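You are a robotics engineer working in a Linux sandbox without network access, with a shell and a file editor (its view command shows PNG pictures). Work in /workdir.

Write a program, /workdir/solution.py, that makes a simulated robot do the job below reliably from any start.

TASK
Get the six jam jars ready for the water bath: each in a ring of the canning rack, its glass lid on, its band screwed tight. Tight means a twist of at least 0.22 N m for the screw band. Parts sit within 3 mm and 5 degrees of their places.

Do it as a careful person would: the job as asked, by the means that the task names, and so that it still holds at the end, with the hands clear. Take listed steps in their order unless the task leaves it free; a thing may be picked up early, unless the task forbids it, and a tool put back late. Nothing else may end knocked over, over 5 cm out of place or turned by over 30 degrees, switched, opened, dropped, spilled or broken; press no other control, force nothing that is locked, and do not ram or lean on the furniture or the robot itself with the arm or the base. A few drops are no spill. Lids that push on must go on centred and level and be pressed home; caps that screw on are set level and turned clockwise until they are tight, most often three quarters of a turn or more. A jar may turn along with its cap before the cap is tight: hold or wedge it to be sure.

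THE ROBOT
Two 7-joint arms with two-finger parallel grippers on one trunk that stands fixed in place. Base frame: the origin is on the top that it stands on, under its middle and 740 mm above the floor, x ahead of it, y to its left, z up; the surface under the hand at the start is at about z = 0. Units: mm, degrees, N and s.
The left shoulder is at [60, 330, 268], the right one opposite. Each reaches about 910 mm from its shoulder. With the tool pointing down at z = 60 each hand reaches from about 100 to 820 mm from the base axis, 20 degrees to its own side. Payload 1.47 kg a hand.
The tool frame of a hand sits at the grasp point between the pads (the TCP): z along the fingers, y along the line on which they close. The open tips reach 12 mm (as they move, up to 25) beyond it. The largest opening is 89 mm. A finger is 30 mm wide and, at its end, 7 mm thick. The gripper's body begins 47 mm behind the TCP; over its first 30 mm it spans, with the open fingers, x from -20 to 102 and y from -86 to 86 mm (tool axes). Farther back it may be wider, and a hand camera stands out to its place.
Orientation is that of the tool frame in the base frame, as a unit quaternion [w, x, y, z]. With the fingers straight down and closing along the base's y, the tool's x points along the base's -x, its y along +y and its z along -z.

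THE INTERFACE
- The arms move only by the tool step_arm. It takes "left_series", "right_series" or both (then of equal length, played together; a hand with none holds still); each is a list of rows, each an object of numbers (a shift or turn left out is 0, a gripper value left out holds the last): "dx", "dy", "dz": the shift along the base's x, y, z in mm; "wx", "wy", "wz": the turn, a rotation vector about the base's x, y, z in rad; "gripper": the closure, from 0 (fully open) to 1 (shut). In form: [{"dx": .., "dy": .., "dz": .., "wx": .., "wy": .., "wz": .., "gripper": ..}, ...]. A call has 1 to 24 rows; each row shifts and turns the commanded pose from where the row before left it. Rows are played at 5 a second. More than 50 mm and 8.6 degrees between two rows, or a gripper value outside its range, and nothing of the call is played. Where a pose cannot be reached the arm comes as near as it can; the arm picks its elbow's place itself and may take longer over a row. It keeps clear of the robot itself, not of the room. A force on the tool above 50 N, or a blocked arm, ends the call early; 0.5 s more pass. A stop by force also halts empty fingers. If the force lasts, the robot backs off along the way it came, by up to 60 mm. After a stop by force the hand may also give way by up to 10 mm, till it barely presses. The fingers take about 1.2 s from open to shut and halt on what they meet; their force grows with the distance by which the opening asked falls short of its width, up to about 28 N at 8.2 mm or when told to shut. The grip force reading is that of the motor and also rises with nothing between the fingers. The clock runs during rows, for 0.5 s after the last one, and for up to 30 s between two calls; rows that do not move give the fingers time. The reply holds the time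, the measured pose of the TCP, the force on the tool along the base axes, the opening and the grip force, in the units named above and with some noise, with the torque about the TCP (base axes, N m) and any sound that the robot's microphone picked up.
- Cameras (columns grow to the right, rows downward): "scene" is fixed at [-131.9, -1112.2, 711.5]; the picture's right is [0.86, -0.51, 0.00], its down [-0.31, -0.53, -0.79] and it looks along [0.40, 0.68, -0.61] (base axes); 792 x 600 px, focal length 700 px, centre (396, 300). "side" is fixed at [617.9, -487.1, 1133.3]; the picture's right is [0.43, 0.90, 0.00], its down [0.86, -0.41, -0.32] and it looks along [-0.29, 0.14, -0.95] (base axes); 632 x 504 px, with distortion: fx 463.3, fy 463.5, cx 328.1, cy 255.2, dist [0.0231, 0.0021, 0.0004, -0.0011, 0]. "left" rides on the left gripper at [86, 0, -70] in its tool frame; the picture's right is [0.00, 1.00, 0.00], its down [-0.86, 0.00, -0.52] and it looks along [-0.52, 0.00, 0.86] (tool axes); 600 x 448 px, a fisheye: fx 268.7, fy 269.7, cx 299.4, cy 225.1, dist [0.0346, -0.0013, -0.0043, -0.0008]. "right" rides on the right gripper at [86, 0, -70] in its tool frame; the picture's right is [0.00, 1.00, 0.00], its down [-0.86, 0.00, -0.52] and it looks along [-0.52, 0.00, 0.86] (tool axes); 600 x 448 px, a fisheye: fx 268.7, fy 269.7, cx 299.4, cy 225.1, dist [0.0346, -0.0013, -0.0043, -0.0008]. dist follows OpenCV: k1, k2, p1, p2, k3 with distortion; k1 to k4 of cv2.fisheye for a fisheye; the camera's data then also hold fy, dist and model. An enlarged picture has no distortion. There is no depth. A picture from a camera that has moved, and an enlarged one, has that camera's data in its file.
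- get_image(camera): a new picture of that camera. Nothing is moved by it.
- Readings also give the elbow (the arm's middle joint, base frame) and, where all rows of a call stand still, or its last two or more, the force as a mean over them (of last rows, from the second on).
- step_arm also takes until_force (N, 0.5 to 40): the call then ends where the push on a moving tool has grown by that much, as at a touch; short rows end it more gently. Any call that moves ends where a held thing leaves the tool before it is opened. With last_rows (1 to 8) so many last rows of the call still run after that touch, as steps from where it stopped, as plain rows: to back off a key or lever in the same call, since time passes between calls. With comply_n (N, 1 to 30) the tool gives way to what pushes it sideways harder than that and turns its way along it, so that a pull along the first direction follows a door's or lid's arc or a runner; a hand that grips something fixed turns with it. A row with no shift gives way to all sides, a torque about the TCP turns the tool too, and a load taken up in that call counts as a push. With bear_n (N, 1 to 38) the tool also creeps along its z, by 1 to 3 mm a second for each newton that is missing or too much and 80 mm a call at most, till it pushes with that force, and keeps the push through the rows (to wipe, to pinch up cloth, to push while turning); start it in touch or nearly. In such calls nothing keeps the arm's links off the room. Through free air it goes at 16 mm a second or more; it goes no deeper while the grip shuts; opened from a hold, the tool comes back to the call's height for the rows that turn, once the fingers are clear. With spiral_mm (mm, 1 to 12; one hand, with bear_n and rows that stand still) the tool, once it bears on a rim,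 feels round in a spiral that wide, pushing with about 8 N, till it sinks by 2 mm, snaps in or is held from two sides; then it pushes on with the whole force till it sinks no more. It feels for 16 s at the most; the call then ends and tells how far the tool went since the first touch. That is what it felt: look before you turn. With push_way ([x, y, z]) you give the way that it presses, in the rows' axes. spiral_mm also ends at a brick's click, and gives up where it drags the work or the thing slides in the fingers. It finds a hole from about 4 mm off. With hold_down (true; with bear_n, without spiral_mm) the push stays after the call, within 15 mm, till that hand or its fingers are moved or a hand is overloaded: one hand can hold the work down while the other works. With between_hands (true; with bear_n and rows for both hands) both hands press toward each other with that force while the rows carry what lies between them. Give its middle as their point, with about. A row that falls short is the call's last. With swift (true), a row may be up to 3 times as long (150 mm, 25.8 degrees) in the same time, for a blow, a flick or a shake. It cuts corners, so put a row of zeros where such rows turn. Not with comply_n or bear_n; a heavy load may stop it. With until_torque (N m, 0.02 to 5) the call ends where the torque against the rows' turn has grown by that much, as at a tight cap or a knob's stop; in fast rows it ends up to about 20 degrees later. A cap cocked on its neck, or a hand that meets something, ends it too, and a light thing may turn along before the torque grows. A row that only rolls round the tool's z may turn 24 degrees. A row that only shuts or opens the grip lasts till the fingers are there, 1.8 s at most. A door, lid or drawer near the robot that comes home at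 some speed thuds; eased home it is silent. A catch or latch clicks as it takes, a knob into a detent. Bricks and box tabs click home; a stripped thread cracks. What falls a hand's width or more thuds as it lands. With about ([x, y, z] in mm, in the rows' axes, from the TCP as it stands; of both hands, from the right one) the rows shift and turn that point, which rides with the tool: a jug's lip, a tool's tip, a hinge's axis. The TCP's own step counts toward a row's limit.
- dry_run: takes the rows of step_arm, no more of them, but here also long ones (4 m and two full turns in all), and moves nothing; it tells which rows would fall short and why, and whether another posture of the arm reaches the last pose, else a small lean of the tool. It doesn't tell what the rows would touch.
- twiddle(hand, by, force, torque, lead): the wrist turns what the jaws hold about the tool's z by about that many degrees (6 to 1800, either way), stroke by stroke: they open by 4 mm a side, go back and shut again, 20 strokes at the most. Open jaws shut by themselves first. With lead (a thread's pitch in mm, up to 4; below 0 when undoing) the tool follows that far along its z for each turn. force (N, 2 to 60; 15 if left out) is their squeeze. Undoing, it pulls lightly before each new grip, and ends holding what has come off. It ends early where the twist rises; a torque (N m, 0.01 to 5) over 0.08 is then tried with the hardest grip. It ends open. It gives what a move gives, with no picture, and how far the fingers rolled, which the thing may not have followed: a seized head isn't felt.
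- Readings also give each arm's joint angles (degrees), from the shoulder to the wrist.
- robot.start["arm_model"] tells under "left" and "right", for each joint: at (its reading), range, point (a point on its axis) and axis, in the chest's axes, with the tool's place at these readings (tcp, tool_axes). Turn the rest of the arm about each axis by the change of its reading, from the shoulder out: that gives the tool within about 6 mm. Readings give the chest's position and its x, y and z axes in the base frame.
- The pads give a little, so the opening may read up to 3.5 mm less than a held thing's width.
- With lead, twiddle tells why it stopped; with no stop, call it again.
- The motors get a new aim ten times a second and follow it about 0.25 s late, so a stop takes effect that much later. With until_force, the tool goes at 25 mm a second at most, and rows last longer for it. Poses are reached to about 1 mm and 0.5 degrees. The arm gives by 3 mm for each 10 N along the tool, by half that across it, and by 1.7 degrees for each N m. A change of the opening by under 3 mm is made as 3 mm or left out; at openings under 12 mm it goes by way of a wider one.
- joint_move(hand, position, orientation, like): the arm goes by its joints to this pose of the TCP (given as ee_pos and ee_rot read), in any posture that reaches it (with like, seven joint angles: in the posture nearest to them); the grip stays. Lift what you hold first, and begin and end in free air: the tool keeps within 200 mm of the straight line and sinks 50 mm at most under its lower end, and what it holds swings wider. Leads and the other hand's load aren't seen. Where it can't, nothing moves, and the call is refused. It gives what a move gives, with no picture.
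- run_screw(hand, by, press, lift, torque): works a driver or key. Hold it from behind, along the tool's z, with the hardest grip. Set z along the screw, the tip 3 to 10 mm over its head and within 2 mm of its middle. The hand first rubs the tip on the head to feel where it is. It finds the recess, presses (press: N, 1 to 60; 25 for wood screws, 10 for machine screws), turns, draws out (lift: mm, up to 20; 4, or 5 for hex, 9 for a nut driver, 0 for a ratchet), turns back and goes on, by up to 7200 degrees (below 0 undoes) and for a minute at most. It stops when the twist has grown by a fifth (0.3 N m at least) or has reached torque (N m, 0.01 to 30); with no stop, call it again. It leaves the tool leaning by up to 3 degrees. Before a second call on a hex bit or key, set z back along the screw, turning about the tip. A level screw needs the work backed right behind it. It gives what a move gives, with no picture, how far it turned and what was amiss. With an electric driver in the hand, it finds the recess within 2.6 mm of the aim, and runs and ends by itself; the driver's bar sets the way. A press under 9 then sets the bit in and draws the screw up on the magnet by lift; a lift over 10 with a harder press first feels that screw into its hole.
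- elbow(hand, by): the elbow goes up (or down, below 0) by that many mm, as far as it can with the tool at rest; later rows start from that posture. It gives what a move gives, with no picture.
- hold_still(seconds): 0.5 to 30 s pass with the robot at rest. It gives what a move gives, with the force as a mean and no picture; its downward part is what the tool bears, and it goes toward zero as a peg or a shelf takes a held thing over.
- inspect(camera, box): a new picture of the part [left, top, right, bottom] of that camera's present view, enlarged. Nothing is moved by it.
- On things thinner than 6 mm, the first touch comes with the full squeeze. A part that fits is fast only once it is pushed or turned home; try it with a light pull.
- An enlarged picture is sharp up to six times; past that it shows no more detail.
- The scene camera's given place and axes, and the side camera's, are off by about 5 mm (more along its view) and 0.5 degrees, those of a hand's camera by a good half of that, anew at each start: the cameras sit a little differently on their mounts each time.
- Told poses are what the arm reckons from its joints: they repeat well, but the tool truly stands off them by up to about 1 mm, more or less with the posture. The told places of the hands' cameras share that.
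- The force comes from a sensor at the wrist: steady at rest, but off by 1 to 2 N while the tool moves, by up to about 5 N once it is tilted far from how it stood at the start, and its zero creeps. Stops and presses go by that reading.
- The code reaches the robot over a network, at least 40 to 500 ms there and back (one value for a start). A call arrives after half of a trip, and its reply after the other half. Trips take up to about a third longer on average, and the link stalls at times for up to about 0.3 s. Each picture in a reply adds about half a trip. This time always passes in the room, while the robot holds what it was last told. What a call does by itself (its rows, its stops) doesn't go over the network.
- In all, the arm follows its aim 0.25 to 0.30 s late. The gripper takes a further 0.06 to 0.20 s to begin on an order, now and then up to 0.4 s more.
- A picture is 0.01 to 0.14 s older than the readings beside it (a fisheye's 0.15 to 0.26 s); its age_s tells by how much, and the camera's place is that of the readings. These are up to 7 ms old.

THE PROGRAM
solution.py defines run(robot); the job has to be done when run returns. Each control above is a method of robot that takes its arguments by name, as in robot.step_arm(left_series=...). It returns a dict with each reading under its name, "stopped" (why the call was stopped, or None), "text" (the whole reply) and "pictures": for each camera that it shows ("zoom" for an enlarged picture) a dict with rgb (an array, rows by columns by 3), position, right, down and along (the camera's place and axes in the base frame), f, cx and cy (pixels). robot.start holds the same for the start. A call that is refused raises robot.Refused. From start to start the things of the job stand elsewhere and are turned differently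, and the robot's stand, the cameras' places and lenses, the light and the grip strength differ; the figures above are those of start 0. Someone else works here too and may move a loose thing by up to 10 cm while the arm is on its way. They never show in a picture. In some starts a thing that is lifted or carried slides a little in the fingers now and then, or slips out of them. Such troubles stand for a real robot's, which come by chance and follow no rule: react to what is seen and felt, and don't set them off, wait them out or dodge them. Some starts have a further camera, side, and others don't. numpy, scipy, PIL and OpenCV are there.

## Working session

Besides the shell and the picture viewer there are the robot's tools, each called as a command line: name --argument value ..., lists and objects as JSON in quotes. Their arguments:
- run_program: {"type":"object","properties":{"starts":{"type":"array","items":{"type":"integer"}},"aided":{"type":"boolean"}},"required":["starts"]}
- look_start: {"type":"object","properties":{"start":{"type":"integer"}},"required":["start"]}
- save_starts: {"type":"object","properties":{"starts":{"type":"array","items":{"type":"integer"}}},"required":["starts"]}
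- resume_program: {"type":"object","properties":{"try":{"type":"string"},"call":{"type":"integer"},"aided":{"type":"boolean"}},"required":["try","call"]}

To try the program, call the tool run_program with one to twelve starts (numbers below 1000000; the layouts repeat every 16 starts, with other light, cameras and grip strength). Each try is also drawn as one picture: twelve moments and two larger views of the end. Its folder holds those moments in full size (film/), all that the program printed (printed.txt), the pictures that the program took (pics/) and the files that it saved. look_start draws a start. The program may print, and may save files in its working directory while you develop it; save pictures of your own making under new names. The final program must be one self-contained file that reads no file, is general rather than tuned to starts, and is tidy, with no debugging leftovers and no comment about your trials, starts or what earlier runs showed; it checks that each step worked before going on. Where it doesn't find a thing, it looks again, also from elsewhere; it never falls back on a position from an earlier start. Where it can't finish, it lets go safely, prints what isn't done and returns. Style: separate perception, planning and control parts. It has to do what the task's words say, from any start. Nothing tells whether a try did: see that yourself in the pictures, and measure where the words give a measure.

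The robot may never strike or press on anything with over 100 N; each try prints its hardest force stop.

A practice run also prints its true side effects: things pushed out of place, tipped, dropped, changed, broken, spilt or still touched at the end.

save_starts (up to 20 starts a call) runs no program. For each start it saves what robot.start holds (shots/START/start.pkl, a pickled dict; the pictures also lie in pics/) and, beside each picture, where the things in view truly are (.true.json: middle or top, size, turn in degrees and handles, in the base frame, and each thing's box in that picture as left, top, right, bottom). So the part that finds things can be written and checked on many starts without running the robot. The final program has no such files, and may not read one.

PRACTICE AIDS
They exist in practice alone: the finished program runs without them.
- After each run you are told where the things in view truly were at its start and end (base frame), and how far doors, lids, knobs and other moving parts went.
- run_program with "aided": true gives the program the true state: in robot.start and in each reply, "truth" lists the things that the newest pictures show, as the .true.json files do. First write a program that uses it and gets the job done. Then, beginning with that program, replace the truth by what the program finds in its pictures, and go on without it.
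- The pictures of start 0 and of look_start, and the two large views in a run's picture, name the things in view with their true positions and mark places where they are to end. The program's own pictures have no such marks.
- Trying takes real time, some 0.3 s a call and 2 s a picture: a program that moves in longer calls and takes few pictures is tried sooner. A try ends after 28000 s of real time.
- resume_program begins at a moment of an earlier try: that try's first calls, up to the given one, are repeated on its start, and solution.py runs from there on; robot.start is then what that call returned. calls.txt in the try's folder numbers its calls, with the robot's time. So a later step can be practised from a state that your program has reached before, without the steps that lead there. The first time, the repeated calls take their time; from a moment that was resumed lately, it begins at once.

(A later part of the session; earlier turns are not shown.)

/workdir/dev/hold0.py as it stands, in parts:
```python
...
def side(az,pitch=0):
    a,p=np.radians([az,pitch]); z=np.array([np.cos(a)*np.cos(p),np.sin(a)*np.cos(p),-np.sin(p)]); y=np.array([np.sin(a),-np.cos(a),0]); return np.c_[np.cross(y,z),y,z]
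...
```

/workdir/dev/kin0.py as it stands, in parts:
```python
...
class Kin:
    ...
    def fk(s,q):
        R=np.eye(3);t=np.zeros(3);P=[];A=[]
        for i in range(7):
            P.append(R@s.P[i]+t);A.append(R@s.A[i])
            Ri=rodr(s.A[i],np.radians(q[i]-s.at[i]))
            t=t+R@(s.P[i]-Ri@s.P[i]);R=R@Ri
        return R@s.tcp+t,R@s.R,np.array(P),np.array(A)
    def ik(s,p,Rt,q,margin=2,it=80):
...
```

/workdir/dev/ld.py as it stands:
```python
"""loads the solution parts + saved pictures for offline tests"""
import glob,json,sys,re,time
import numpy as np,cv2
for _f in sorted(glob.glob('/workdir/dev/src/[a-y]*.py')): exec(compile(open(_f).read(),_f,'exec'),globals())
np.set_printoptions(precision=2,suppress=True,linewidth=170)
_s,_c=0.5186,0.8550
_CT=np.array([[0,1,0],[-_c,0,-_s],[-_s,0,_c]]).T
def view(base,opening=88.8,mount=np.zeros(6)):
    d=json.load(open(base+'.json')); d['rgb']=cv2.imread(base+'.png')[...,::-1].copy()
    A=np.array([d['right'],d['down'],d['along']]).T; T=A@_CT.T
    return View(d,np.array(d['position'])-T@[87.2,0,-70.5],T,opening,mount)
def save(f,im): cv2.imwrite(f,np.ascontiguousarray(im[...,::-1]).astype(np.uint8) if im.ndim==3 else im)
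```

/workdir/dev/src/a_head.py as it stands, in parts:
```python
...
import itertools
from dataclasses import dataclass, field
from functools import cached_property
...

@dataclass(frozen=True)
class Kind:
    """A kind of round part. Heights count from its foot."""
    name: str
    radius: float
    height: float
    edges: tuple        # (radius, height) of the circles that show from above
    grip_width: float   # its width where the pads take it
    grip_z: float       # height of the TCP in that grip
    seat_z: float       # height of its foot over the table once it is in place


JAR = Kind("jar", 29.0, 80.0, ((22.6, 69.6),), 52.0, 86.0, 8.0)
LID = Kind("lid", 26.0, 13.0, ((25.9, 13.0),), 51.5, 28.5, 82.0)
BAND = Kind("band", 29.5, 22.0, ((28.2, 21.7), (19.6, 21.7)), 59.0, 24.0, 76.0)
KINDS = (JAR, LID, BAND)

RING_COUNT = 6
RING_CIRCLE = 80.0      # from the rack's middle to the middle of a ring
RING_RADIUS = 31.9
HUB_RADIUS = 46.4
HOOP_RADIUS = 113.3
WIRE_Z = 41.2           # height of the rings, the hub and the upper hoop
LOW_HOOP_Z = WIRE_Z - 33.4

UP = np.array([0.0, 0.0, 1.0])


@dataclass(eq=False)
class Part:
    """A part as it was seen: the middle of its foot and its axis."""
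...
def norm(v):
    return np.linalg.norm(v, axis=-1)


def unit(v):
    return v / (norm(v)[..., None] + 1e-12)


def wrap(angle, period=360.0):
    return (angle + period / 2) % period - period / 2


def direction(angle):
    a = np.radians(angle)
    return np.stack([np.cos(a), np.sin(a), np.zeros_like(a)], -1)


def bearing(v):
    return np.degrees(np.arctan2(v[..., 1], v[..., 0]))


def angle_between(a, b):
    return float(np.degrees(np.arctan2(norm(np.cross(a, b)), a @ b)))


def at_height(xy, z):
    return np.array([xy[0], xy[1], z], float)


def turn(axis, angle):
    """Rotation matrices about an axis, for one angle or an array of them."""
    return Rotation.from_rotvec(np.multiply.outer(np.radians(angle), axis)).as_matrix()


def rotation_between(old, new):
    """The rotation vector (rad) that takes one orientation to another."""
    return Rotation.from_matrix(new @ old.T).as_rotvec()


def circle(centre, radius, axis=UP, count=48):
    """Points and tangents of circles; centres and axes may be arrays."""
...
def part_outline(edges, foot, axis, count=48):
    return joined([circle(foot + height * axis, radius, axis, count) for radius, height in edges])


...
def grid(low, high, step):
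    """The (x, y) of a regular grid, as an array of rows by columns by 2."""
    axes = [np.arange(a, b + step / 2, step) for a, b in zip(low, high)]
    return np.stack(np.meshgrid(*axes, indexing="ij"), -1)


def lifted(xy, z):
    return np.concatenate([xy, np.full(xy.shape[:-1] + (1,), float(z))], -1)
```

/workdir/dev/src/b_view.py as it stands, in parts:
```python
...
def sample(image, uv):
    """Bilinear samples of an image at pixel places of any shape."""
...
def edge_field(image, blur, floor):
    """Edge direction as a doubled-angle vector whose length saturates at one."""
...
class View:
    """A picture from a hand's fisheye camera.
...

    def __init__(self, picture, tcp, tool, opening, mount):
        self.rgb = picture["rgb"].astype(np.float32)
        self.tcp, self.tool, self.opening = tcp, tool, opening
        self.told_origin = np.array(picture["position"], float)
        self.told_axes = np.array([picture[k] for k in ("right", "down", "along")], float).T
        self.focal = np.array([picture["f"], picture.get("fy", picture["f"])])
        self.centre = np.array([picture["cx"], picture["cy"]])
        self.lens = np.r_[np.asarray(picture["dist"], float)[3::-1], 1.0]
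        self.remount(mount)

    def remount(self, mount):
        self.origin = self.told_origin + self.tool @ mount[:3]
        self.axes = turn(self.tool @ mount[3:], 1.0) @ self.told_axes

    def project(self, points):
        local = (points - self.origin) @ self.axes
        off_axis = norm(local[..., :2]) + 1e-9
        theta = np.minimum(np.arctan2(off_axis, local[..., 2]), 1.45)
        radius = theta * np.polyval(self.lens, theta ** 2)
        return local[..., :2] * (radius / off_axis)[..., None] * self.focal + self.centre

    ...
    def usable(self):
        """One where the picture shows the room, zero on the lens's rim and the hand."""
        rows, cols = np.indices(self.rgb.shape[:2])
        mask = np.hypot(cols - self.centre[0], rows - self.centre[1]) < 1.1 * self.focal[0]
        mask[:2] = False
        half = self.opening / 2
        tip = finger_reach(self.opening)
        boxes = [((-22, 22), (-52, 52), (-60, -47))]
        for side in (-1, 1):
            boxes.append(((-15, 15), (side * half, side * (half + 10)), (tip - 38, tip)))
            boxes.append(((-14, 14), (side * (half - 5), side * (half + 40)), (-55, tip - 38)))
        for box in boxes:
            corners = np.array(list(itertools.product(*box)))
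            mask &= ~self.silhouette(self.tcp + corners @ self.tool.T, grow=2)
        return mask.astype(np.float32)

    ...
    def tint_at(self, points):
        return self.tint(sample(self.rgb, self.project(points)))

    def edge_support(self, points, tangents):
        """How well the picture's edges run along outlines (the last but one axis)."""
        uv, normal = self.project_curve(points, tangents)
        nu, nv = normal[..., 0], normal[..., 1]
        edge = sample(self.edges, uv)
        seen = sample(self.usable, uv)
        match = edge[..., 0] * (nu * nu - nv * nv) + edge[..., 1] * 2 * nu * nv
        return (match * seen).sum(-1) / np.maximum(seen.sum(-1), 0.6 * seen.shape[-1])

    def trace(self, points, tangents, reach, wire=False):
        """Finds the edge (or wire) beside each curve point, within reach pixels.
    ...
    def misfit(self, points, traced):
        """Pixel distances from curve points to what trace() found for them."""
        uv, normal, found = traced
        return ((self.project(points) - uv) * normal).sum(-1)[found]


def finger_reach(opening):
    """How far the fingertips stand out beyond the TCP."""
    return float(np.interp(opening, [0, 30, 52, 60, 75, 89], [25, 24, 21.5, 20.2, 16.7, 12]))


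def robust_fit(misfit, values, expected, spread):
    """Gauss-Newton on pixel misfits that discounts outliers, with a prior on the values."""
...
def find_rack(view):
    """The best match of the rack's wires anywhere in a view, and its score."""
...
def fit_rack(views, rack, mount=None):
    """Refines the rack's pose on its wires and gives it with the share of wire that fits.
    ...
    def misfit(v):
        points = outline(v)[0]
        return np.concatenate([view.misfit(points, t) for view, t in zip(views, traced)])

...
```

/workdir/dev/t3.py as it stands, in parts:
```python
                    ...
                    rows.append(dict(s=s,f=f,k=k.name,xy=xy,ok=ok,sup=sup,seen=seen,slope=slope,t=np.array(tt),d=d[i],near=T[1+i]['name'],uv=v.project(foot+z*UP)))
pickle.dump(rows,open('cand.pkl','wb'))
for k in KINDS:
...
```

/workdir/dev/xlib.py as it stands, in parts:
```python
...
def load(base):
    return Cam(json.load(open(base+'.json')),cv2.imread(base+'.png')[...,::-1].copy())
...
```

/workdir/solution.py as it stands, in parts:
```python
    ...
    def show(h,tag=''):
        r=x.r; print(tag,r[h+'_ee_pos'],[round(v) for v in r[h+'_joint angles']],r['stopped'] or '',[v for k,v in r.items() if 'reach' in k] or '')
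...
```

```bash
cd /workdir/dev && cat > t4.py <<'E'
from ld import *
import pickle
rows=pickle.load(open('cand.pkl','rb'))
R=[r for r in rows if r['slope']<1.5 and r['seen']>.8]
for k in ('jar','lid'):
    A=[r for r in R if r['k']==k and r['ok']]
    print(k,'red p10',np.percentile([np.percentile(r['t'][:3,:,1],10) for r in A],[0,2,50,98,100]),'p90',np.percentile([np.percentile(r['t'][:3,:,1],90) for r in A],[0,1,2,5,50,98,100]))
for k in ('jar','lid','band'):
    A=[r for r in R if r['k']==k and r['ok']]
    print(k,'table share',np.percentile([(norm(r['t'][4,:,1:])<.13).mean() for r in A],[0,2,50,98,100]))
def test(r):
    t=r['t'];k=r['k']; inner=t[:3].reshape(-1,3)
    if r['sup']<(.6 if k=='jar' else .75) or (norm(t[4,:,1:])<.13).mean()<.3: return False
    if k=='jar': return np.percentile(inner[:,1],90)>.2 and np.percentile(inner[:,1],10)>-.05 and np.percentile(inner[:,2],20)>.15
    if k=='lid': return np.percentile(inner[:,1],10)<-.06 and np.percentile(inner[:,0],10)>.2
    return np.median(t[2,:,0])-np.median(t[1,:,0])>.5
bad=[r for r in R if test(r)!=r['ok'] and not (r['k']=='band' and r['d']>80 and r['sup']>.85)]
print(len(bad))
tiles=[]
for r in bad[:60]:
    im=cv2.imread(r['f']); t=cv2.resize(cv2.getRectSubPix(im,(80,80),tuple(map(float,r['uv']))),(120,120))
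    cv2.circle(t,(60,60),2,(255,0,255)); cv2.putText(t,f"{r['k']} {int(r['ok'])} {r['sup']:.2f}",(2,12),0,.4,(255,255,0)); cv2.putText(t,f"{r['d']:.0f} {r['slope']:.1f}",(2,115),0,.4,(255,255,0)); tiles.append(t)
tiles+=[tiles[0]*0]*(-len(tiles)%10)
cv2.imwrite('m.png',np.vstack([np.hstack(tiles[i:i+10]) for i in range(0,len(tiles),10)]))
E
python3 t4.py
```

```text
jar red p10 [-0.05  0.01  0.91  1.33  1.36] p90 [0.05 0.07 0.21 0.3  1.33 1.7  1.78]
lid red p10 [-0.3  -0.21 -0.16 -0.1  -0.08] p90 [-0.19 -0.18 -0.18 -0.17 -0.11  0.04  0.06]
jar table share [0.12 0.33 0.71 1.   1.  ]
lid table share [0.33 0.75 1.   1.   1.  ]
band table share [0.21 0.52 0.75 1.   1.  ]
16
```

View /workdir/dev/m.png

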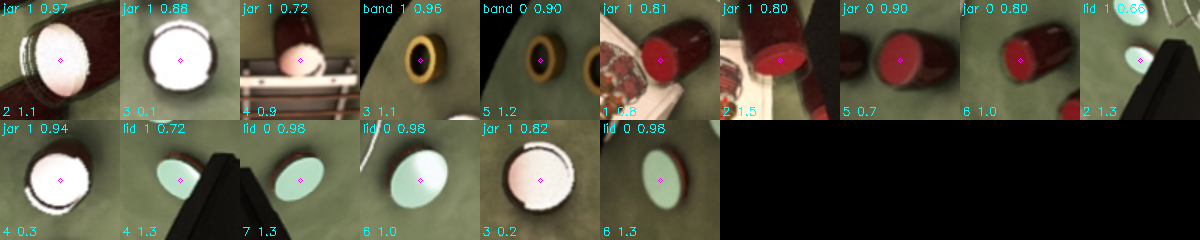

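```bash
cd /workdir/dev && python3 - <<'E'
s=open('t4.py').read()
s=s.replace("(norm(t[4,:,1:])<.13).mean()<.3","(norm(t[4,:,1:])<.15).mean()<.1").replace("return np.percentile(inner[:,1],90)>.2 and np.percentile(inner[:,1],10)>-.05","return (np.median(inner[:,1])>.5 or np.median(inner[:,0])-np.median(t[3,:,0])>.5) and np.percentile(inner[:,1],10)>-.06")
open('t4.py','w').write(s)
E
python3 t4.py; cat ../runs/011_start0/printed.txt | head -20; python3 - <<'E'
import pickle
d=pickle.load(open('/workdir/shots/0/start.pkl','rb'))
print({k:(v if k not in('pictures','text','truth') else '...') for k,v in d.items()})
print({k:v for k,v in d['pictures']['left'].items() if k!='rgb'})
E
```

```text
jar red p10 [-0.05  0.01  0.91  1.33  1.36] p90 [0.05 0.07 0.21 0.3  1.33 1.7  1.78]
lid red p10 [-0.3  -0.21 -0.16 -0.1  -0.08] p90 [-0.19 -0.18 -0.18 -0.17 -0.11  0.04  0.06]
jar table share [0.12 0.33 0.71 1.   1.  ]
lid table share [0.33 0.75 1.   1.   1.  ]
band table share [0.21 0.52 0.75 1.   1.  ]
10
real 107.01232481002808
{'stopped': None, 'text': '...', 'clock': 0.0, 'left_ee_pos': [461.6, -36.7, 248.0], 'left_ee_rot': [0.0, -0.001, 1.0, -0.001], 'left_ft_force': [0.0, 0.0, 0.0], 'left_moment': [0.0, 0.0, 0.0], 'left_width': 88.8, 'left_finger_force': 0.0, 'left_joint angles': [37.2, 13.6, 5.9, 96.6, -1.4, 69.8, -136.5], 'left_elbow': [152.1, 253.1, 541.2], 'right_ee_pos': [315.8, -489.1, 267.2], 'right_ee_rot': [0.0, -0.001, 1.0, 0.0], 'right_ft_force': [0.0, 0.0, 0.0], 'right_moment': [0.0, 0.0, 0.0], 'right_width': 88.8, 'right_finger_force': 0.1, 'right_joint angles': [-52.4, -36.7, 16.3, 141.5, 10.1, 74.3, 138.0], 'right_elbow': [-10.1, -214.1, 532.9], 'chest position': [-0.0, -0.2, 268.0], 'chest axes': [[1.0, 0.0004, 0.0], [-0.0004, 1.0, 0.0], [0.0, 0.0, 1.0]], 'pictures':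 '...', 'arm_model': {'left': {'at': [37.21, 13.62, 5.86, 96.65, -1.42, 69.78, -136.51], 'range': [[-175.0, 175.0], [-116.0, 118.0], [-175.0, 175.0], [-3.0, 181.0], [-175.0, 175.0], [-95.0, 178.0], [-175.0, 175.0]], 'point': [[60.0, 330.0, 0.0], [60.0, 330.0, 0.0], [114.9, 288.3, 284.8], [152.1, 253.3, 272.5], [406.4, 15.5, 227.0], [406.4, 15.5, 227.0], [461.6, -36.8, 130.1]], 'axis': [[0.0, 0.0, -1.0], [0.6047, 0.7964, 0.0], [-0.1875, 0.1424, -0.9719], [0.6806, 0.7323, -0.024], [-0.6818, 0.645, 0.3451], [0.687, 0.7266, -0.0008], [0.0002, 0.0009, 1.0]], 'slides': [False, False, False, False, False, False, False], 'tcp': [461.6, -37.0, -19.7], 'tool_axes': [[-1.0, -0.0017, 0.0002], [-0.0017, 1.0, -0.0009], [-0.0002, -0.0009, -1.0]]}, 'right': {'at': [-52.45, -36.72, 16.32, 141.49, 10.06, 74.34, 137.99], 'range': [[-175.0, 175.0], [-116.0, 118.0], [-175.0, 175.0], [-3.0, 181.0], [-175.0, 175.0], [-95.0, 178.0], [-175.0, 175.0]], 'point': [[60.0, -330.0, 0.0], [60.0, -330.0, 0.0], [-46.8, -191.1, 234.9], [-10.5, -214.1, 265.0], [259.0, -438.4, 246.1], [259.0, -438.4, 246.1], [315.5, -489.3, 149.1]], 'axis': [[0.0, 0.0, 1.0], [0.7928, 0.6095, 0.0], [-0.3644, 0.4741, 0.8015], [0.6236, 0.7635, -0.168], [0.7158, -0.6441, -0.2699], [0.6689, 0.7433, 0.0002], [0.0002, 0.0001, -1.0]], 'slides': [False, False, False, False, False, False, False], 'tcp': [315.6, -489.3, -0.7], 'tool_axes': [[-1.0, -0.0005, -0.0002], [-0.0005, 1.0, 0.0001], [0.0002, 0.0001, -1.0]]}}}
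{'position': array([374.6, -37.6, 319.1]), 'right': array([-0.0021,  1.    , -0.0013]), 'down': array([0.8551, 0.0025, 0.5185]), 'along': array([ 0.5185,  0.    , -0.8551]), 'f': 268.7, 'cx': 299.4, 'cy': 225.1, 'fy': 269.7, 'dist': array([ 0.0346, -0.0013, -0.0043, -0.0008]), 'model': 'fisheye', 'age_s': 0.183}
```

View /workdir/dev/m.png

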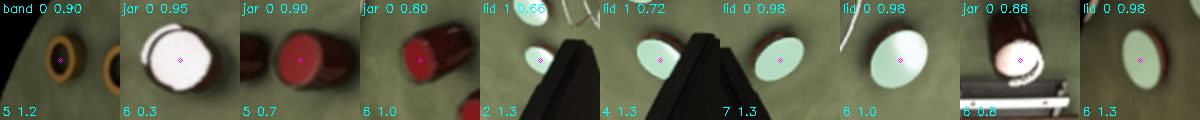

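```bash
cd /workdir && cut -c1-260 runs/009_start5/printed.txt | head -50; echo; cut -c1-260 runs/007_start5/printed.txt | head -30; cat dev/hold0.py
```

```text
move t=173.0 right p=[309.6, -38.3, 101.0] yaw=110.0 tilt=[0.07 0.09] F=[-0.1, -0.1, 0.4] M=[0.0, 0.0, 0.01] w=67.6 g=0.0 q=[22, -5, 27, 145, 4, 39, 117] stop= 
grip t=174.8 right p=[309.7, -38.3, 101.3] yaw=110.1 tilt=[0.04 0.25] F=[0.3, -0.1, 0.3] M=[0.01, 0.05, 0.0] w=58.7 g=26.6 q=[22, -5, 27, 145, 4, 39, 117] stop= 
move t=176.7 right p=[308.6, -39.2, 220.4] yaw=110.0 tilt=[-0.09  0.07] F=[0.0, -0.4, -3.5] M=[0.05, -0.01, 0.0] w=58.7 g=27.0 q=[23, -18, 24, 135, 8, 62, 112] stop= 
still t=177.8 right p=[308.2, -38.7, 220.3] yaw=110.1 tilt=[0.07 0.09] F=[0.1, 0.0, -3.5] M=[0.0, 0.01, 0.0] w=58.7 g=27.2 q=[23, -18, 24, 135, 8, 62, 112] stop= 
    [('red', [308.0, -38.0, 167.0], -137.0, 0), ('scr', [308.0, -38.0, 206.0], -90.0, 0)]
[[ 0.   -0.97  0.26]
 [ 0.   -0.26 -0.97]
 [ 1.    0.   -0.  ]]
grip t=179.6 left p=[379.4, 229.8, 280.3] yaw=-90.0 tilt=[ -0.18 -49.65] F=[0.3, 0.2, -0.7] M=[-0.11, 0.02, -0.04] w=88.7 g=0.0 q=[0, -22, -17, 144, 51, 83, 56] stop= 
jm t=182.8 left p=[285.8, 48.8, 160.2] yaw=-180.0 tilt=[ 14.76 -55.36] F=[0.5, 0.1, -0.5] M=[-0.1, -0.03, -0.08] w=88.7 g=0.1 q=[98, -31, -90, 173, 112, 59, 175] stop= 
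move t=184.5 left p=[307.7, -33.5, 159.7] yaw=142.4 tilt=[ 14.72 -55.37] F=[0.3, 0.0, -0.8] M=[-0.12, -0.03, -0.04] w=88.7 g=0.1 q=[128, -44, -103, 160, 130, 51, 160] stop= 
    [('red', [308.0, -38.0, 167.0], -137.0, 0), ('scr', [308.0, -38.0, 206.0], -90.0, 0)]
grip t=187.0 left p=[307.2, -33.0, 159.7] yaw=-180.0 tilt=[ 14.67 -55.39] F=[0.2, -0.1, -0.8] M=[-0.13, -0.05, -0.07] w=57.2 g=27.5 q=[128, -44, -102, 160, 130, 51, 160] stop= 
still t=188.2 right p=[308.7, -38.6, 220.3] yaw=110.1 tilt=[0.07 0.09] F=[0.5, 0.0, -2.6] M=[0.03, 0.0, 0.0] w=58.7 g=26.6 q=[23, -18, 24, 135, 8, 62, 112] stop= 
 t=188.2 left p=[307.2, -33.0, 159.7] yaw=52.4 tilt=[ 14.61 -55.4 ] F=[0.0, 0.0, -0.7] M=[-0.13, -0.02, -0.06] w=57.2 g=28.0 q=[128, -44, -102, 160, 130, 51, 160] stop= 
0 107.1 [1.7, -0.2, -3.4] 0.18 -0.25 None None
1 104.3 [0.9, -0.6, -3.0] 0.38 -0.45 None None
2 101.4 [0.6, -0.4, -2.7] 0.58 -0.64 None None
    [('red', [309.0, -38.0, 167.0], -138.0, 0), ('scr', [309.0, -38.0, 205.0], -99.0, 0)]

grip t=125.7 right p=[309.0, -38.7, 103.0] yaw=59.9 tilt=[0.26 0.02] F=[-0.1, 0.1, 0.2] M=[-0.01, -0.01, -0.01] w=68.0 g=0.1 q=[21, -5, 29, 145, 4, 39, 167] stop= 
 t=129.3 right p=[309.6, -38.2, 102.5] yaw=0.2 tilt=[-0.11 -0.  ] F=[0.2, 0.4, 0.0] M=[-0.06, 0.02, -0.01] w=68.0 g=0.0 q=[36, -4, 14, 145, 2, 40, -132] stop= 
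grip t=131.3 right p=[309.6, -38.1, 102.7] yaw=-0.0 tilt=[-0.11  0.  ] F=[0.1, 0.3, 0.2] M=[-0.05, 0.01, -0.01] w=58.3 g=27.2 q=[36, -4, 14, 145, 2, 40, -132] stop= 
    [('can', [374.0, 10.0, 35.0], -84.0, 0), ('gla', [309.0, -37.0, 89.0], -70.0, 0), ('red', [309.0, -38.0, 48.0], 175.0, 0), ('scr', [309.0, -38.0, 90.0], 151.0, 0)]
[310.3, -37.8, 102.4] [0.5, 0.1, 3.9] [-0.06, 0.07, 0.03] None
[310.3, -37.6, 102.1] [0.0, -0.1, 5.5] [-0.09, 0.09, 0.03] None
    [('can', [374.0, 10.0, 35.0], -84.0, 0), ('gla', [310.0, -36.0, 89.0], -79.0, 0), ('red', [310.0, -37.0, 48.0], 167.0, 0), ('scr', [310.0, -37.0, 89.0], 91.0, 0)]
[310.2, -37.8, 101.8] [0.4, 0.7, 3.5] [-0.06, 0.05, 0.02] None
[310.4, -37.7, 101.5] [-0.2, -0.1, 5.6] [-0.1, -0.15, 0.02] None
    [('can', [374.0, 10.0, 35.0], -84.0, 0), ('gla', [310.0, -37.0, 89.0], -82.0, 0), ('red', [310.0, -37.0, 48.0], 163.0, 0), ('scr', [310.0, -37.0, 89.0], 31.0, 0)]
[310.3, -37.6, 101.5] [0.0, 0.0, 5.5] [-0.07, -0.12, 0.02] None
[310.1, -37.3, 101.2] [0.7, 0.6, 4.0] [-0.07, -0.02, 0.02] None
    [('can', [374.0, 10.0, 35.0], -84.0, 0), ('gla', [310.0, -36.0, 89.0], -88.0, 0), ('red', [310.0, -37.0, 48.0], 158.0, 0), ('scr', [310.0, -37.0, 88.0], -29.0, 0)]
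[310.4, -37.2, 100.7] [-0.7, 0.8, 5.4] [-0.1, 0.01, 0.02] None
[310.1, -37.8, 100.5] [0.8, 1.2, 3.3] [-0.04, 0.07, 0.0] None
    [('can', [374.0, 10.0, 35.0], -84.0, 0), ('gla', [310.0, -37.0, 89.0], -96.0, 0), ('red', [310.0, -38.0, 48.0], 150.0, 0), ('scr', [310.0, -38.0, 88.0], -89.0, 0)]
[310.3, -37.5, 100.2] [0.6, -0.9, 4.5] [-0.08, 0.08, 0.01] None
[310.2, -37.7, 99.6] [0.2, 0.6, 4.1] [-0.06, 0.08, 0.02] None
    [('can', [374.0, 10.0, 35.0], -84.0, 0), ('gla', [310.0, -37.0, 89.0], -104.0, 0), ('red', [310.0, -38.0, 48.0], 141.0, 0), ('scr', [310.0, -38.0, 87.0], -149.0, 0)]
grip t=148.5 right p=[309.6, -38.5, 98.6] yaw=59.9 tilt=[0.1  0.06] F=[0.3, 0.1, 0.2] M=[-0.01, 0.05, 0.0] w=68.4 g=0.1 q=[21, -4, 29, 145, 4, 39, 167] stop= 
 t=152.2 right p=[309.3, -38.5, 99.2] yaw=0.3 tilt=[ 0.   -0.11] F=[0.5, 0.1, 0.3] M=[-0.01, 0.07, 0.0] w=68.4 g=0.0 q=[34, -4, 16, 145, 2, 39, -132] stop= 
grip t=154.2 right p=[309.5, -38.3, 99.0] yaw=-0.1 tilt=[0. 0.] F=[0.1, -0.1, 0.1] M=[0.02, 0.03, -0.01] w=58.3 g=27.2 q=[34, -4, 16, 145, 2, 39, -132] stop= 
    [('can', [374.0, 10.0, 35.0], -84.0, 0), ('gla', [310.0, -37.0, 89.0], -105.0, 0), ('red', [310.0, -38.0, 48.0], 140.0, 0), ('scr', [310.0, -38.0, 87.0], -149.0, 0)]
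[309.9, -37.9, 98.9] [0.8, 0.1, 3.8] [-0.1, 0.08, 0.04] None
[310.0, -37.5, 98.8] [1.1, -0.8, 4.2] [-0.06, 0.06, 0.02] None
    [('can', [374.0, 10.0, 35.0], -84.0, 0), ('gla', [311.0, -37.0, 89.0], -142.0, 0), ('red', [310.0, -38.0, 48.0], 103.0, 0), ('scr', [310.0, -38.0, 87.0], 151.0, 0)]
[309.8, -37.8, 98.8] [0.0, 0.9, 4.1] [0.0, 0.07, 0.01] None
[310.5, -37.4, 98.8] [-0.1, 0.4, 5.9] [-0.09, -0.11, 0.04] None
    [('can', [374.0, 10.0, 35.0], -84.0, 0), ('gla', [311.0, -38.0, 89.0], 158.0, 0), ('red', [310.0, -37.0, 48.0], 43.0, 0), ('scr', [311.0, -37.0, 87.0], 91.0, 0)]
[310.0, -37.8, 98.7] [0.7, 0.2, 6.0] [-0.09, 0.01, 0.06] None
from xlib import *
d=pickle.load(open('../shots/0/start.pkl','rb'))
def side(az,pitch=0):
    a,p=np.radians([az,pitch]); z=np.array([np.cos(a)*np.cos(p),np.sin(a)*np.cos(p),-np.sin(p)]); y=np.array([np.sin(a),-np.cos(a),0]); return np.c_[np.cross(y,z),y,z]
k=Kin(d,'left');rng=np.random.default_rng(0)
np.set_printoptions(precision=0)
for p in ([286,240],[440,240],[286,50],[440,-50],[286,-100],[250,-330],[440,-330],[350,-420]):
    sol=[]
    for i in range(150):
        q=k.ik(np.r_[p,160.],side(-90),rng.uniform(k.lim[:,0],k.lim[:,1]),it=40)
        if q is not None:
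            x,R,P,A=k.fk(q); m=np.minimum(q-k.lim[:,0],k.lim[:,1]-q).min()
            sol.append((min(m,30)*5+P[3,2],q,P[3],P[4]))
    for up in (1,0):
        s=[a for a in sol if (a[3][2]>160)==up]
        if s:
            s=max(s,key=lambda a:a[0]); print(p,up,s[1],'elbow',s[2],'wrist',s[3])
```

```bash
cd /workdir/dev && cat > hold1.py <<'E'
from xlib import *
d=pickle.load(open('../shots/0/start.pkl','rb'))
def ax(h,l): return Rot.from_euler('z',h,degrees=True).as_matrix()@Rot.from_euler('y',l,degrees=True).as_matrix()@np.diag([1,-1,-1.])
np.set_printoptions(precision=0)
for hand,s in (('left',1),('right',-1)):
  k=Kin(d,hand)
  q=np.array([-20,10,0,130,70,90,20.])
  for p in ([370,240],[286,150],[286,50],[440,50],[440,-50],[286,-100],[350,-130],[250,-330],[440,-330],[350,-420],[350,-460],[350,-500]):
    a=k.ik(np.r_[p[0],s*p[1],222.],ax(90*s,90),q)
    if a is not None: q=a; P=k.fk(q)[2]; print(p,q,P[3],P[4])
  print('park',k.ik(np.array([60+400*np.cos(1.4),s*(330+400*np.sin(1.4)),330]),ax(80*s,0),[-80,-10,0,110,0,80,0]))
E
python3 hold1.py; cd ..; cut -c1-200 runs/010_start5/printed.txt | head; head -c 600 runs/010_start5/calls.txt; grep -h "stop=[a-zA-Z]" runs/00[3-6]_start5/printed.txt | cut -c1-330 | head
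```

```text
[370, 240] [-26.   7.  -4. 145.  64. 104.  25.] [136. 370. 553.] [337. 487. 291.]
[286, 150] [-20. -13.   1. 167.  73.  98.  25.] [ 48. 324. 565.] [254. 397. 291.]
[286, 50] [ -6. -15.  15. 169. 100.  89.  26.] [ 33. 313. 564.] [253. 297. 290.]
[440, 50] [ -9.  11.  15. 139.  94.  85.  30.] [167. 333. 546.] [402. 297. 288.]
[440, -50] [  0.  15.  22. 134. 106.  74.  28.] [184. 310. 538.] [404. 197. 289.]
[286, -100] [  9.  -2.  34. 154. 130.  73.  21.] [ 90. 296. 562.] [259. 147. 293.]
[350, -130] [  7.  11.  33. 141. 124.  67.  21.] [153. 289. 548.] [322. 117. 293.]
[250, -330] [ 30.  32.  42. 114. 149.  45.   0.] [208. 205. 494.] [249. -83. 298.]
[440, -330] [ 25.  46.  36.  90. 118.  40.  24.] [267. 202. 439.] [409. -83. 291.]
[350, -420] [ 38.  53.  38.  79. 130.  31.  13.] [244. 146. 413.] [ 332. -173.  296.]
[350, -460] [ 45.  60.  36.  65. 126.  26.  18.] [232. 114. 380.] [ 326. -213.  294.]
[350, -500] [ 54.  69.  33.  46. 116.  21.  30.] [205.  78. 333.] [ 312. -253.  288.]
park [-80. -15.  -0. 116.  -0.  79.  -0.]
[370, 240] [-26.   7.  -4. 145.  64. 104.  25.] [ 136. -370.  553.] [ 337. -487.  291.]
[286, 150] [-20. -13.   1. 167.  73.  98.  25.] [  47. -325.  565.] [ 254. -397.  291.]
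[286, 50] [ -5. -15.  15. 169. 100.  89.  26.] [  33. -314.  564.] [ 253. -297.  290.]
[440, 50] [ -9.  11.  15. 139.  94.  85.  30.] [ 167. -333.  546.] [ 402. -297.  288.]
[440, -50] [  0.  15.  22. 134. 106.  74.  28.] [ 184. -310.  538.] [ 404. -197.  289.]
[286, -100] [  9.  -2.  34. 154. 130.  73.  21.] [  90. -296.  562.] [ 258. -147.  293.]
[350, -130] [  7.  11.  33. 141. 124.  67.  21.] [ 154. -290.  548.] [ 322. -117.  293.]
[250, -330] [ 30.  32.  42. 114. 149.  45.   0.] [ 208. -205.  494.] [249.  83. 298.]
[440, -330] [ 25.  46.  36.  90. 118.  40.  24.] [ 267. -202.  439.] [409.  83. 291.]
[350, -420] [ 38.  53.  38.  79. 130.  31.  13.] [ 244. -146.  413.] [332. 173. 296.]
[350, -460] [ 45.  60.  36.  65. 126.  26.  18.] [ 232. -114.  380.] [326. 213. 294.]
[350, -500] [ 54.  69.  33.  46. 116.  21.  30.] [205. -78. 333.] [312. 253. 288.]
park [-80. -15.  -0. 116.  -0.  79.  -0.]
 t=191.5 right p=[308.9, -38.6, 220.2] yaw=104.3 tilt=[0.14 0.18] F=[0.9, -0.6, -3.0] M=[0.01, 0.0, 0.38] w=58.7 g=26.8 q=[22, -18, 25, 135, 9, 62, 118] stop= 
    [('gla', -23.0, 0, [201.0, 214.0]), ('red', -138.0, 0, [127.0, 207.0]), ('scr', -96.0, 0, [195.0, 216.0])]
    [('gla', -22.0, 0, [201.0, 214.0]), ('red', -137.0, 0, [127.0, 207.0]), ('scr', -95.0, 0, [195.0, 216.0])]
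[(104.1, -0.15), (104.7, -0.27), (104.9, -0.19), (105.7, -0.17), (106.0, -0.2), (106.8, -0.16), (107.1, -0.14), (107.7, -0.11), (108.2, -0.12), (108.6, -0.08), (109.2, -0.05), (110.1, -0.05), (110.6, 
    [('gla', -22.0, 0, [201.0, 214.0]), ('red', -137.0, 0, [127.0, 207.0]), ('scr', -88.0, 0, [195.0, 216.0])]
[(110.1, -0.02), (109.0, 0.04), (108.1, 0.09), (107.2, 0.11), (106.3, 0.19), (105.5, 0.2), (104.4, 0.22), (103.6, 0.3), (102.8, 0.39), (102.0, 0.53), (101.1, 0.6), (100.3, 0.74), (99.3, 0.76), (98.4, 
    [('gla', -24.0, 0, [200.0, 214.0]), ('red', -138.0, 0, [126.0, 207.0]), ('scr', -100.0, 0, [194.0, 216.0])]
1 2.7 s joint_move
2 5.6 s step_arm
3 7.4 s step_arm
4 8.5 s hold_still
5 8.7 s get_image
6 10.1 s step_arm
7 11.4 s step_arm
8 12.6 s hold_still
9 14.6 s step_arm
10 16.2 s step_arm
11 17.4 s hold_still
12 17.6 s get_image
13 19.9 s step_arm
14 21.1 s hold_still
15 21.3 s get_image
16 21.6 s inspect
17 23.1 s step_arm
18 24.6 s step_arm
19 26.2 s step_arm
20 27.4 s hold_still
21 27.6 s get_image
22 31.7 s step_arm
23 32.9 s hold_still
24 34.1 s step_arm
25 35.4 s step_arm
26 35.6 s get_image
27 38.8 s step_arm
28 40.1 s step_arm
29 40.2 s get_image
30 42.5 s step_arm
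31 44.5 s step_arm
32 46.move t=1.1 right p=[399.1, -400.1, 250.0] yaw=-0.0 tilt=[0.   0.23] F=[-0.2, 0.4, 0.0] M=[-0.07, -0.03, 0.0] w=88.7 g=0.0 q=[-61, -34, 41, 136, 23, 72, 148] stop=None 
still t=2.2 right p=[399.3, -399.7, 250.4] yaw=-0.0 tilt=[0. 0.] F=[0.0, 0.1, 0.0] M=[-0.02, -0.01, 0.0] w=88.7 g=0.0 q=[-61, -34, 41, 136, 23, 72, 148] stop=None 
 t=3.1 right p=[399.3, -399.7, 250.3] yaw=-0.0 tilt=[0. 0.] F=[0.1, 0.2, 0.1] M=[-0.03, 0.01, 0.0] w=88.7 g=0.1 q=[-61, -34, 41, 136, 23, 72, 148] stop=None 
 t=4.0 right p=[409.9, -399.7, 250.4] yaw=-0.0 tilt=[0. 0.] F=[-0.4, 0.4, 0.2] M=[-0.07, -0.06, 0.0] w=88.7 g=0.0 q=[-62, -32, 42, 135, 22, 72, 149] stop=None 
still t=5.2 right p=[409.9, -399.7, 250.4] yaw=-0.0 tilt=[0. 0.] F=[-0.3, 0.1, 0.2] M=[-0.02, -0.04, 0.0] w=88.7 g=0.2 q=[-62, -32, 42, 135, 22, 72, 149] stop=None 
 t=6.1 right p=[410.0, -399.7, 250.4] yaw=-0.0 tilt=[0. 0.] F=[-0.1, 0.2, 0.1] M=[-0.03, -0.01, 0.0] w=88.7 g=0.1 q=[-62, -32, 42, 135, 22, 72, 149] stop=None 
still t=7.3 right p=[409.9, -399.8, 250.4] yaw=-0.0 tilt=[0. 0.] F=[-0.3, 0.2, 0.1] M=[-0.04, -0.05, 0.0] w=88.7 g=0.0 q=[-62, -32, 42, 135, 22, 72, 149] stop=None 
move t=8.5 left p=[400.2, 9.9, 200.7] yaw=0.1 tilt=[-0.11  0.11] F=[0.0, -0.1, 0.6] M=[0.01, 0.01, 0.0] w=88.7 g=0.1 q=[41, 1, 2, 120, 0, 59, -137] stop=None 
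still t=9.7 left p=[399.7, 10.1, 200.3] yaw=0.1 tilt=[-0.11 -0.  ] F=[0.1, 0.1, 0.2] M=[-0.02, 0.01, 0.0] w=88.7 g=0.0 q=[41, 1, 2, 120, 0, 59, -137] stop=None 
move t=12.5 left p=[385.4, 29.9, 149.6] yaw=60.3 tilt=[0.08 0.31] F=[-0.1, -0.1, 0.1] M=[0.01, -0.01, -0.01] w=88.7 g=0.1 q=[40, 1, 2, 130, 0, 50, -77] stop=None 
```

```bash
cd /workdir/dev && python3 - <<'E'
s=open('src/a_head.py').read()
a=s.index('@dataclass(frozen=True)'); b=s.index('RING_COUNT')
s=s[:a]+'''@dataclass(frozen=True)
class Kind:
    """A kind of round part. Heights count from its foot."""
    name: str
    radius: float
    height: float
    edges: tuple        # (radius, height) of the circles that show from above
    grip_width: float   # its width where the pads take it
    tip_z: float        # height of the fingertips in that grip
    entry_z: float      # height of its foot over the table where it enters its place
    seat_z: float       # and once it rests there


JAR = Kind("jar", 29.0, 80.0, ((22.6, 69.5),), 52.0, 65.0, 43.0, 8.0)
LID = Kind("lid", 26.0, 13.0, ((25.9, 13.0),), 52.0, 7.5, 88.0, 82.0)
BAND = Kind("band", 29.5, 22.0, ((28.2, 21.6), (19.6, 21.6)), 59.0, 6.5, 95.0, 82.0)
CLOSED_JAR = Kind("closed jar", 29.5, 90.0, ((28.2, 89.6), (19.6, 89.6)), 59.0, 70.0, 43.0, 8.0)
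KINDS = (JAR, LID, BAND)

'''+s[b:]
s=s.replace('''@dataclass
class Rack:''','''@dataclass
class Pose:
    """A pose of the tool: the TCP and the tool's axes as columns."""
    position: np.ndarray
    axes: np.ndarray

    @property
    def heading(self):
        """The bearing of the camera's side of the hand."""
        return float(bearing(self.axes[:, 1])) + 90.0

    def shifted(self, shift):
        return Pose(self.position + shift, self.axes)

    def at_z(self, z):
        return Pose(at_height(self.position, z), self.axes)

    def local(self, part):
        """A part of the room, told in the tool's frame."""
        return Part(part.kind, (part.foot - self.position) @ self.axes, part.axis @ self.axes)

    def world(self, part):
        """A part told in the tool's frame, as it stands in the room."""
        return Part(part.kind, self.position + self.axes @ part.foot, self.axes @ part.axis)


@dataclass
class Rack:''')
s=s.replace('''def rotation_between''','''def tool_axes(heading, lean=0.0):
    """The hand pointing down, then leaning towards its camera's side."""
    return turn(UP, heading) @ turn(np.array([0.0, 1.0, 0.0]), lean) @ np.diag([1.0, -1.0, -1.0])


def rotation_between''')
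open('src/a_head.py','w').write(s)
s=open('src/b_view.py').read()
s=s.replace('def __init__(self, picture, tcp, tool, opening, mount):','def __init__(self, picture, hand, opening, mount):').replace('self.tcp, self.tool, self.opening = tcp, tool, opening','self.hand, self.opening = hand, opening').replace('self.tcp + corners @ self.tool.T','self.hand.position + corners @ self.hand.axes.T').replace('self.tool @','self.hand.axes @')
s=s.replace('''    def edge_support(''','''    def shows_table(self, points):
        """Whether the line of sight through each point plainly ends on the bare table."""
        tint = self.tint_at(points)
        return ((norm(tint[..., 1:]) < 0.15) & (np.abs(tint[..., 0] + 0.25) < 0.65)
                & (sample(self.usable, self.project(points)) > 0.9))

    def slant(self, points):
        """The tangent of the angle from the vertical at which points are seen."""
        sight = self.origin - points
        return norm(sight[..., :2]) / np.maximum(sight[..., 2], 1.0)

    def edge_support(''')
open('src/b_view.py','w').write(s)
s=open('ld.py').read()
s=s.replace("View(d,np.array(d['position'])-T@[87.2,0,-70.5],T,opening,mount)","View(d,Pose(np.array(d['position'])-T@[87.2,0,-70.5],T),opening,mount)")
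open('ld.py','w').write(s)
E
cat > src/c_parts.py <<'E'
def ring_matches(view, kind):
    """Places on the table where the edges of a kind of part show."""
    height, step = kind.edges[0][1], 1.5
    span = np.clip(1.3 * (view.origin[2] - height), 30, 450) + 33
    places = view.origin[:2] + grid((-span, -span), (span, span), step)
    uv = view.project(lifted(places, height))
    edges = edge_field(sample(view.tone, uv), 0.8, 0.25) * sample(view.usable, uv)[..., None]
    offset = grid((-33, -33), (33, 33), step)
    weight = sum(np.exp(-0.5 * (norm(offset) - radius) ** 2) for radius, _ in kind.edges)
    doubled = 2 * np.arctan2(offset[..., 0], offset[..., 1])
    score = sum(cv2.filter2D(edges[..., i], -1, weight * wave(doubled) / weight.sum())
                for i, wave in enumerate((np.cos, np.sin)))
    peaks = places[(score > 0.35) & (score == ndimage.maximum_filter(score, 9))]
    return peaks[view.slant(lifted(peaks, height)) < 1.3]


def has_colours(view, part):
    """Whether a part's top has the colours of its kind, allowing for glare."""
    radius, height = part.kind.edges[0]
    rings = [view.tint_at(circle(part.foot + height * part.axis, r, part.axis, 24)[0])
             for r in (8, 15, radius - 4, radius + 4)]
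    light, red, blue = np.concatenate(rings[:3]).T
    _, hole, rim, outside = (np.median(ring, axis=0) for ring in rings)
    if part.kind is JAR:
        return ((np.median(red) > 0.5 or np.median(light) > outside[0] + 0.5)
                and np.percentile(red, 10) > -0.06 and np.percentile(blue, 20) > 0.15)
    if part.kind is LID:
        return np.percentile(red, 10) < -0.06 and np.percentile(light, 10) > 0.1
    return rim[0] > hole[0] + 0.5 or rim[1] > hole[1] + 0.1


def fit_part(view, part, height_spread=0.02, tilt_spread=0.02):
    """Refines a part's pose on its edges; the spreads tell how far they may move it."""
    edges = part.kind.edges
    height = edges[0][1]

    def placed(v):
        axis = turn(np.r_[v[3:], 0.0], 1.0) @ part.axis
        return v[:3] - height * axis, axis

    values = expected = np.r_[part.foot + height * part.axis, 0.0, 0.0]
    for reach in (4, 2.5, 1.5):
        traced = view.trace(*part_outline(edges, *placed(values), 96), reach)
        values = robust_fit(lambda v: view.misfit(part_outline(edges, *placed(v), 96)[0], traced),
                            values, expected, [5, 5, height_spread, tilt_spread, tilt_spread])
    return Part(part.kind, *placed(values),
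                score=float(view.edge_support(*part_outline(edges, *placed(values)))))


def find_parts(view):
    """The parts that stand upright on the table, the surest first."""
    found = []
    for kind in (*KINDS, CLOSED_JAR):
        radius, height = kind.edges[0]
        for xy in ring_matches(view, kind):
            part = Part(kind, at_height(xy, 0))
            around = circle(at_height(xy, height), radius + 10)[0]
            if has_colours(view, part) and view.shows_table(around).mean() > 0.1:
                found.append(fit_part(view, part))
    parts = []
    for part in sorted(found, key=lambda p: -p.score):
        if (part.score > (0.6 if part.kind is JAR else 0.8)
                and all(norm(part.xy - other.xy) > 50 for other in parts)):
            parts.append(part)
    return parts


def find_near(view, kind, foot, span=6.0, heights=(0.0,)):
    """The upright part of a kind whose foot is near the given one, or None."""
    shifts = grid((-span, -span), (span, span), 1.0).reshape(-1, 2)
    feet = np.concatenate([foot + lifted(shifts, z) for z in heights])
    best = feet[view.edge_support(*part_outline(kind.edges, feet, UP)).argmax()]
    part = fit_part(view, Part(kind, best), 0.02 if len(heights) == 1 else 2.0)
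    return part if part.score > 0.5 and has_colours(view, part) else None


def find_held(view, held):
    """Where a held part is now, in the tool's frame, or None if it is gone.

    It can only have slid along the pads and turned about the closing line.
    """
    kind, height = held.kind, held.kind.edges[0][1]
    expected = view.hand.world(held)
    along_x, closing, along_z = view.hand.axes.T
    for span, step, swing in ((4, 0.5, 2), (20, 1.0, 30)):
        slides = grid((-span, -span), (span, span), step).reshape(-1, 2) @ [along_x, along_z]
        tops = expected.foot + height * expected.axis + slides
        axes = turn(closing, np.arange(-swing, swing + 1.0, 2.0)) @ expected.axis
        scores = np.array([view.edge_support(*part_outline(kind.edges, tops - height * axis, axis, 32))
                           for axis in axes])
        i, j = np.unravel_index(scores.argmax(), scores.shape)
        part = fit_part(view, Part(kind, tops[j] - height * axes[i], axes[i]), 3.0, 3.0)
        if part.score > 0.55:
            return replace(view.hand.local(part), score=part.score)
    return None


E
sed -i 's/from dataclasses import dataclass, field/from dataclasses import dataclass, field, replace/' src/a_head.py
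cat > src/d_bench.py <<'E'
class Bench:
    """What the views so far have shown of the table."""

    CELL = 20.0
    CELLS = grid((20, -1000), (800, 1000), CELL)
    # Upright cylinders (x, y, radius, top): the arms' columns and the post between them.
    ROBOT = np.array([[60, 330, 64, 20], [60, -330, 64, 20], [60, 330, 48, 330],
                      [60, -330, 48, 330], [0, 0, 46, 120], [50, 0, 28, 120]], float)

    def __init__(self):
        self.rack = None
        self.loose = []
        self.bare = np.zeros(self.CELLS.shape[:2], bool)

    def update(self, view):
        """Takes in a view and gives the loose parts that it shows."""
        cells = lifted(self.CELLS, 0)
        self.bare |= view.shows_table(cells) & (view.slant(cells) < 1.6)
        found = [part for part in find_parts(view) if norm(part.xy - self.rack.xy) > HOOP_RADIUS + 10]
        self.loose = found + [old for old in self.loose if not self._is_gone(view, old)
                              and all(norm(old.xy - new.xy) > 45 for new in found)]
        return found

    @staticmethod
    def _is_gone(view, part):
        radius, height = part.kind.edges[0]
        top = circle(part.foot + height * part.axis, radius - 4, part.axis)[0]
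        return view.shows_table(top).mean() > 0.75 and view.slant(top).max() < 1.6

    def parts(self, kind):
        return [part for part in self.loose if part.kind is kind]

    def obstacles(self, levels, apart_from=None):
        """Upright cylinders (x, y, radius, top) around everything on the table.

        levels tells how high each ring is filled; apart_from is a place whose thing is left out.
        """
        things = [[*part.xy, part.kind.radius, part.kind.height] for part in self.loose]
        things += [[*self.rack.ring(i), 30.0, top] for i, top in enumerate(levels)]
        things = np.array(things)
        frame = [[*self.rack.xy, HOOP_RADIUS + 2, WIRE_Z + 2]]
        frame += [[*self.rack.xy + 121 * direction(self.rack.yaw + angle)[:2], 8.0, HANDLE_Z]
                  for angle in range(0, 360, 6) if abs(wrap(angle, 60)) > 12]
        clutter = self._clutter(np.vstack([things, frame, self.ROBOT]))
        if apart_from is not None:
            things = things[norm(things[:, :2] - apart_from) > 20]
        return np.vstack([things, frame, self.ROBOT, clutter])

    def _clutter(self, known):
        """Cylinders over all else that hides the table, taken to rise away from the robot."""
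        gap = norm(self.CELLS[:, :, None] - known[:, :2]) - known[:, 2]
        covered = ndimage.binary_opening(~self.bare & (gap.min(-1) > 15), np.ones((3, 3)))
        depth = np.zeros(covered.shape)
        for row in range(1, len(depth)):
            depth[row] = (depth[row - 1] + self.CELL) * covered[row - 1]
        top = np.minimum(80 + 1.6 * depth[covered], 280)
        return np.column_stack([self.CELLS[covered], np.full_like(top, 0.75 * self.CELL), top])


E
sed -i 's/^LOW_HOOP_Z = .*/LOW_HOOP_Z = 7.8\nHANDLE_Z = 69.0         # the handles stand on the hoop, between two rings/' src/a_head.py
cat > src/e_plan.py <<'E'
# ---------------------------------------------------------------------------
# Planning
# ---------------------------------------------------------------------------

HAND_LENGTH = 246.8     # from the wrist to the TCP, along the tool
WRIST_OFFSET = 76.0     # and across it
WRIST_RANGE = (140.0, 630.0)
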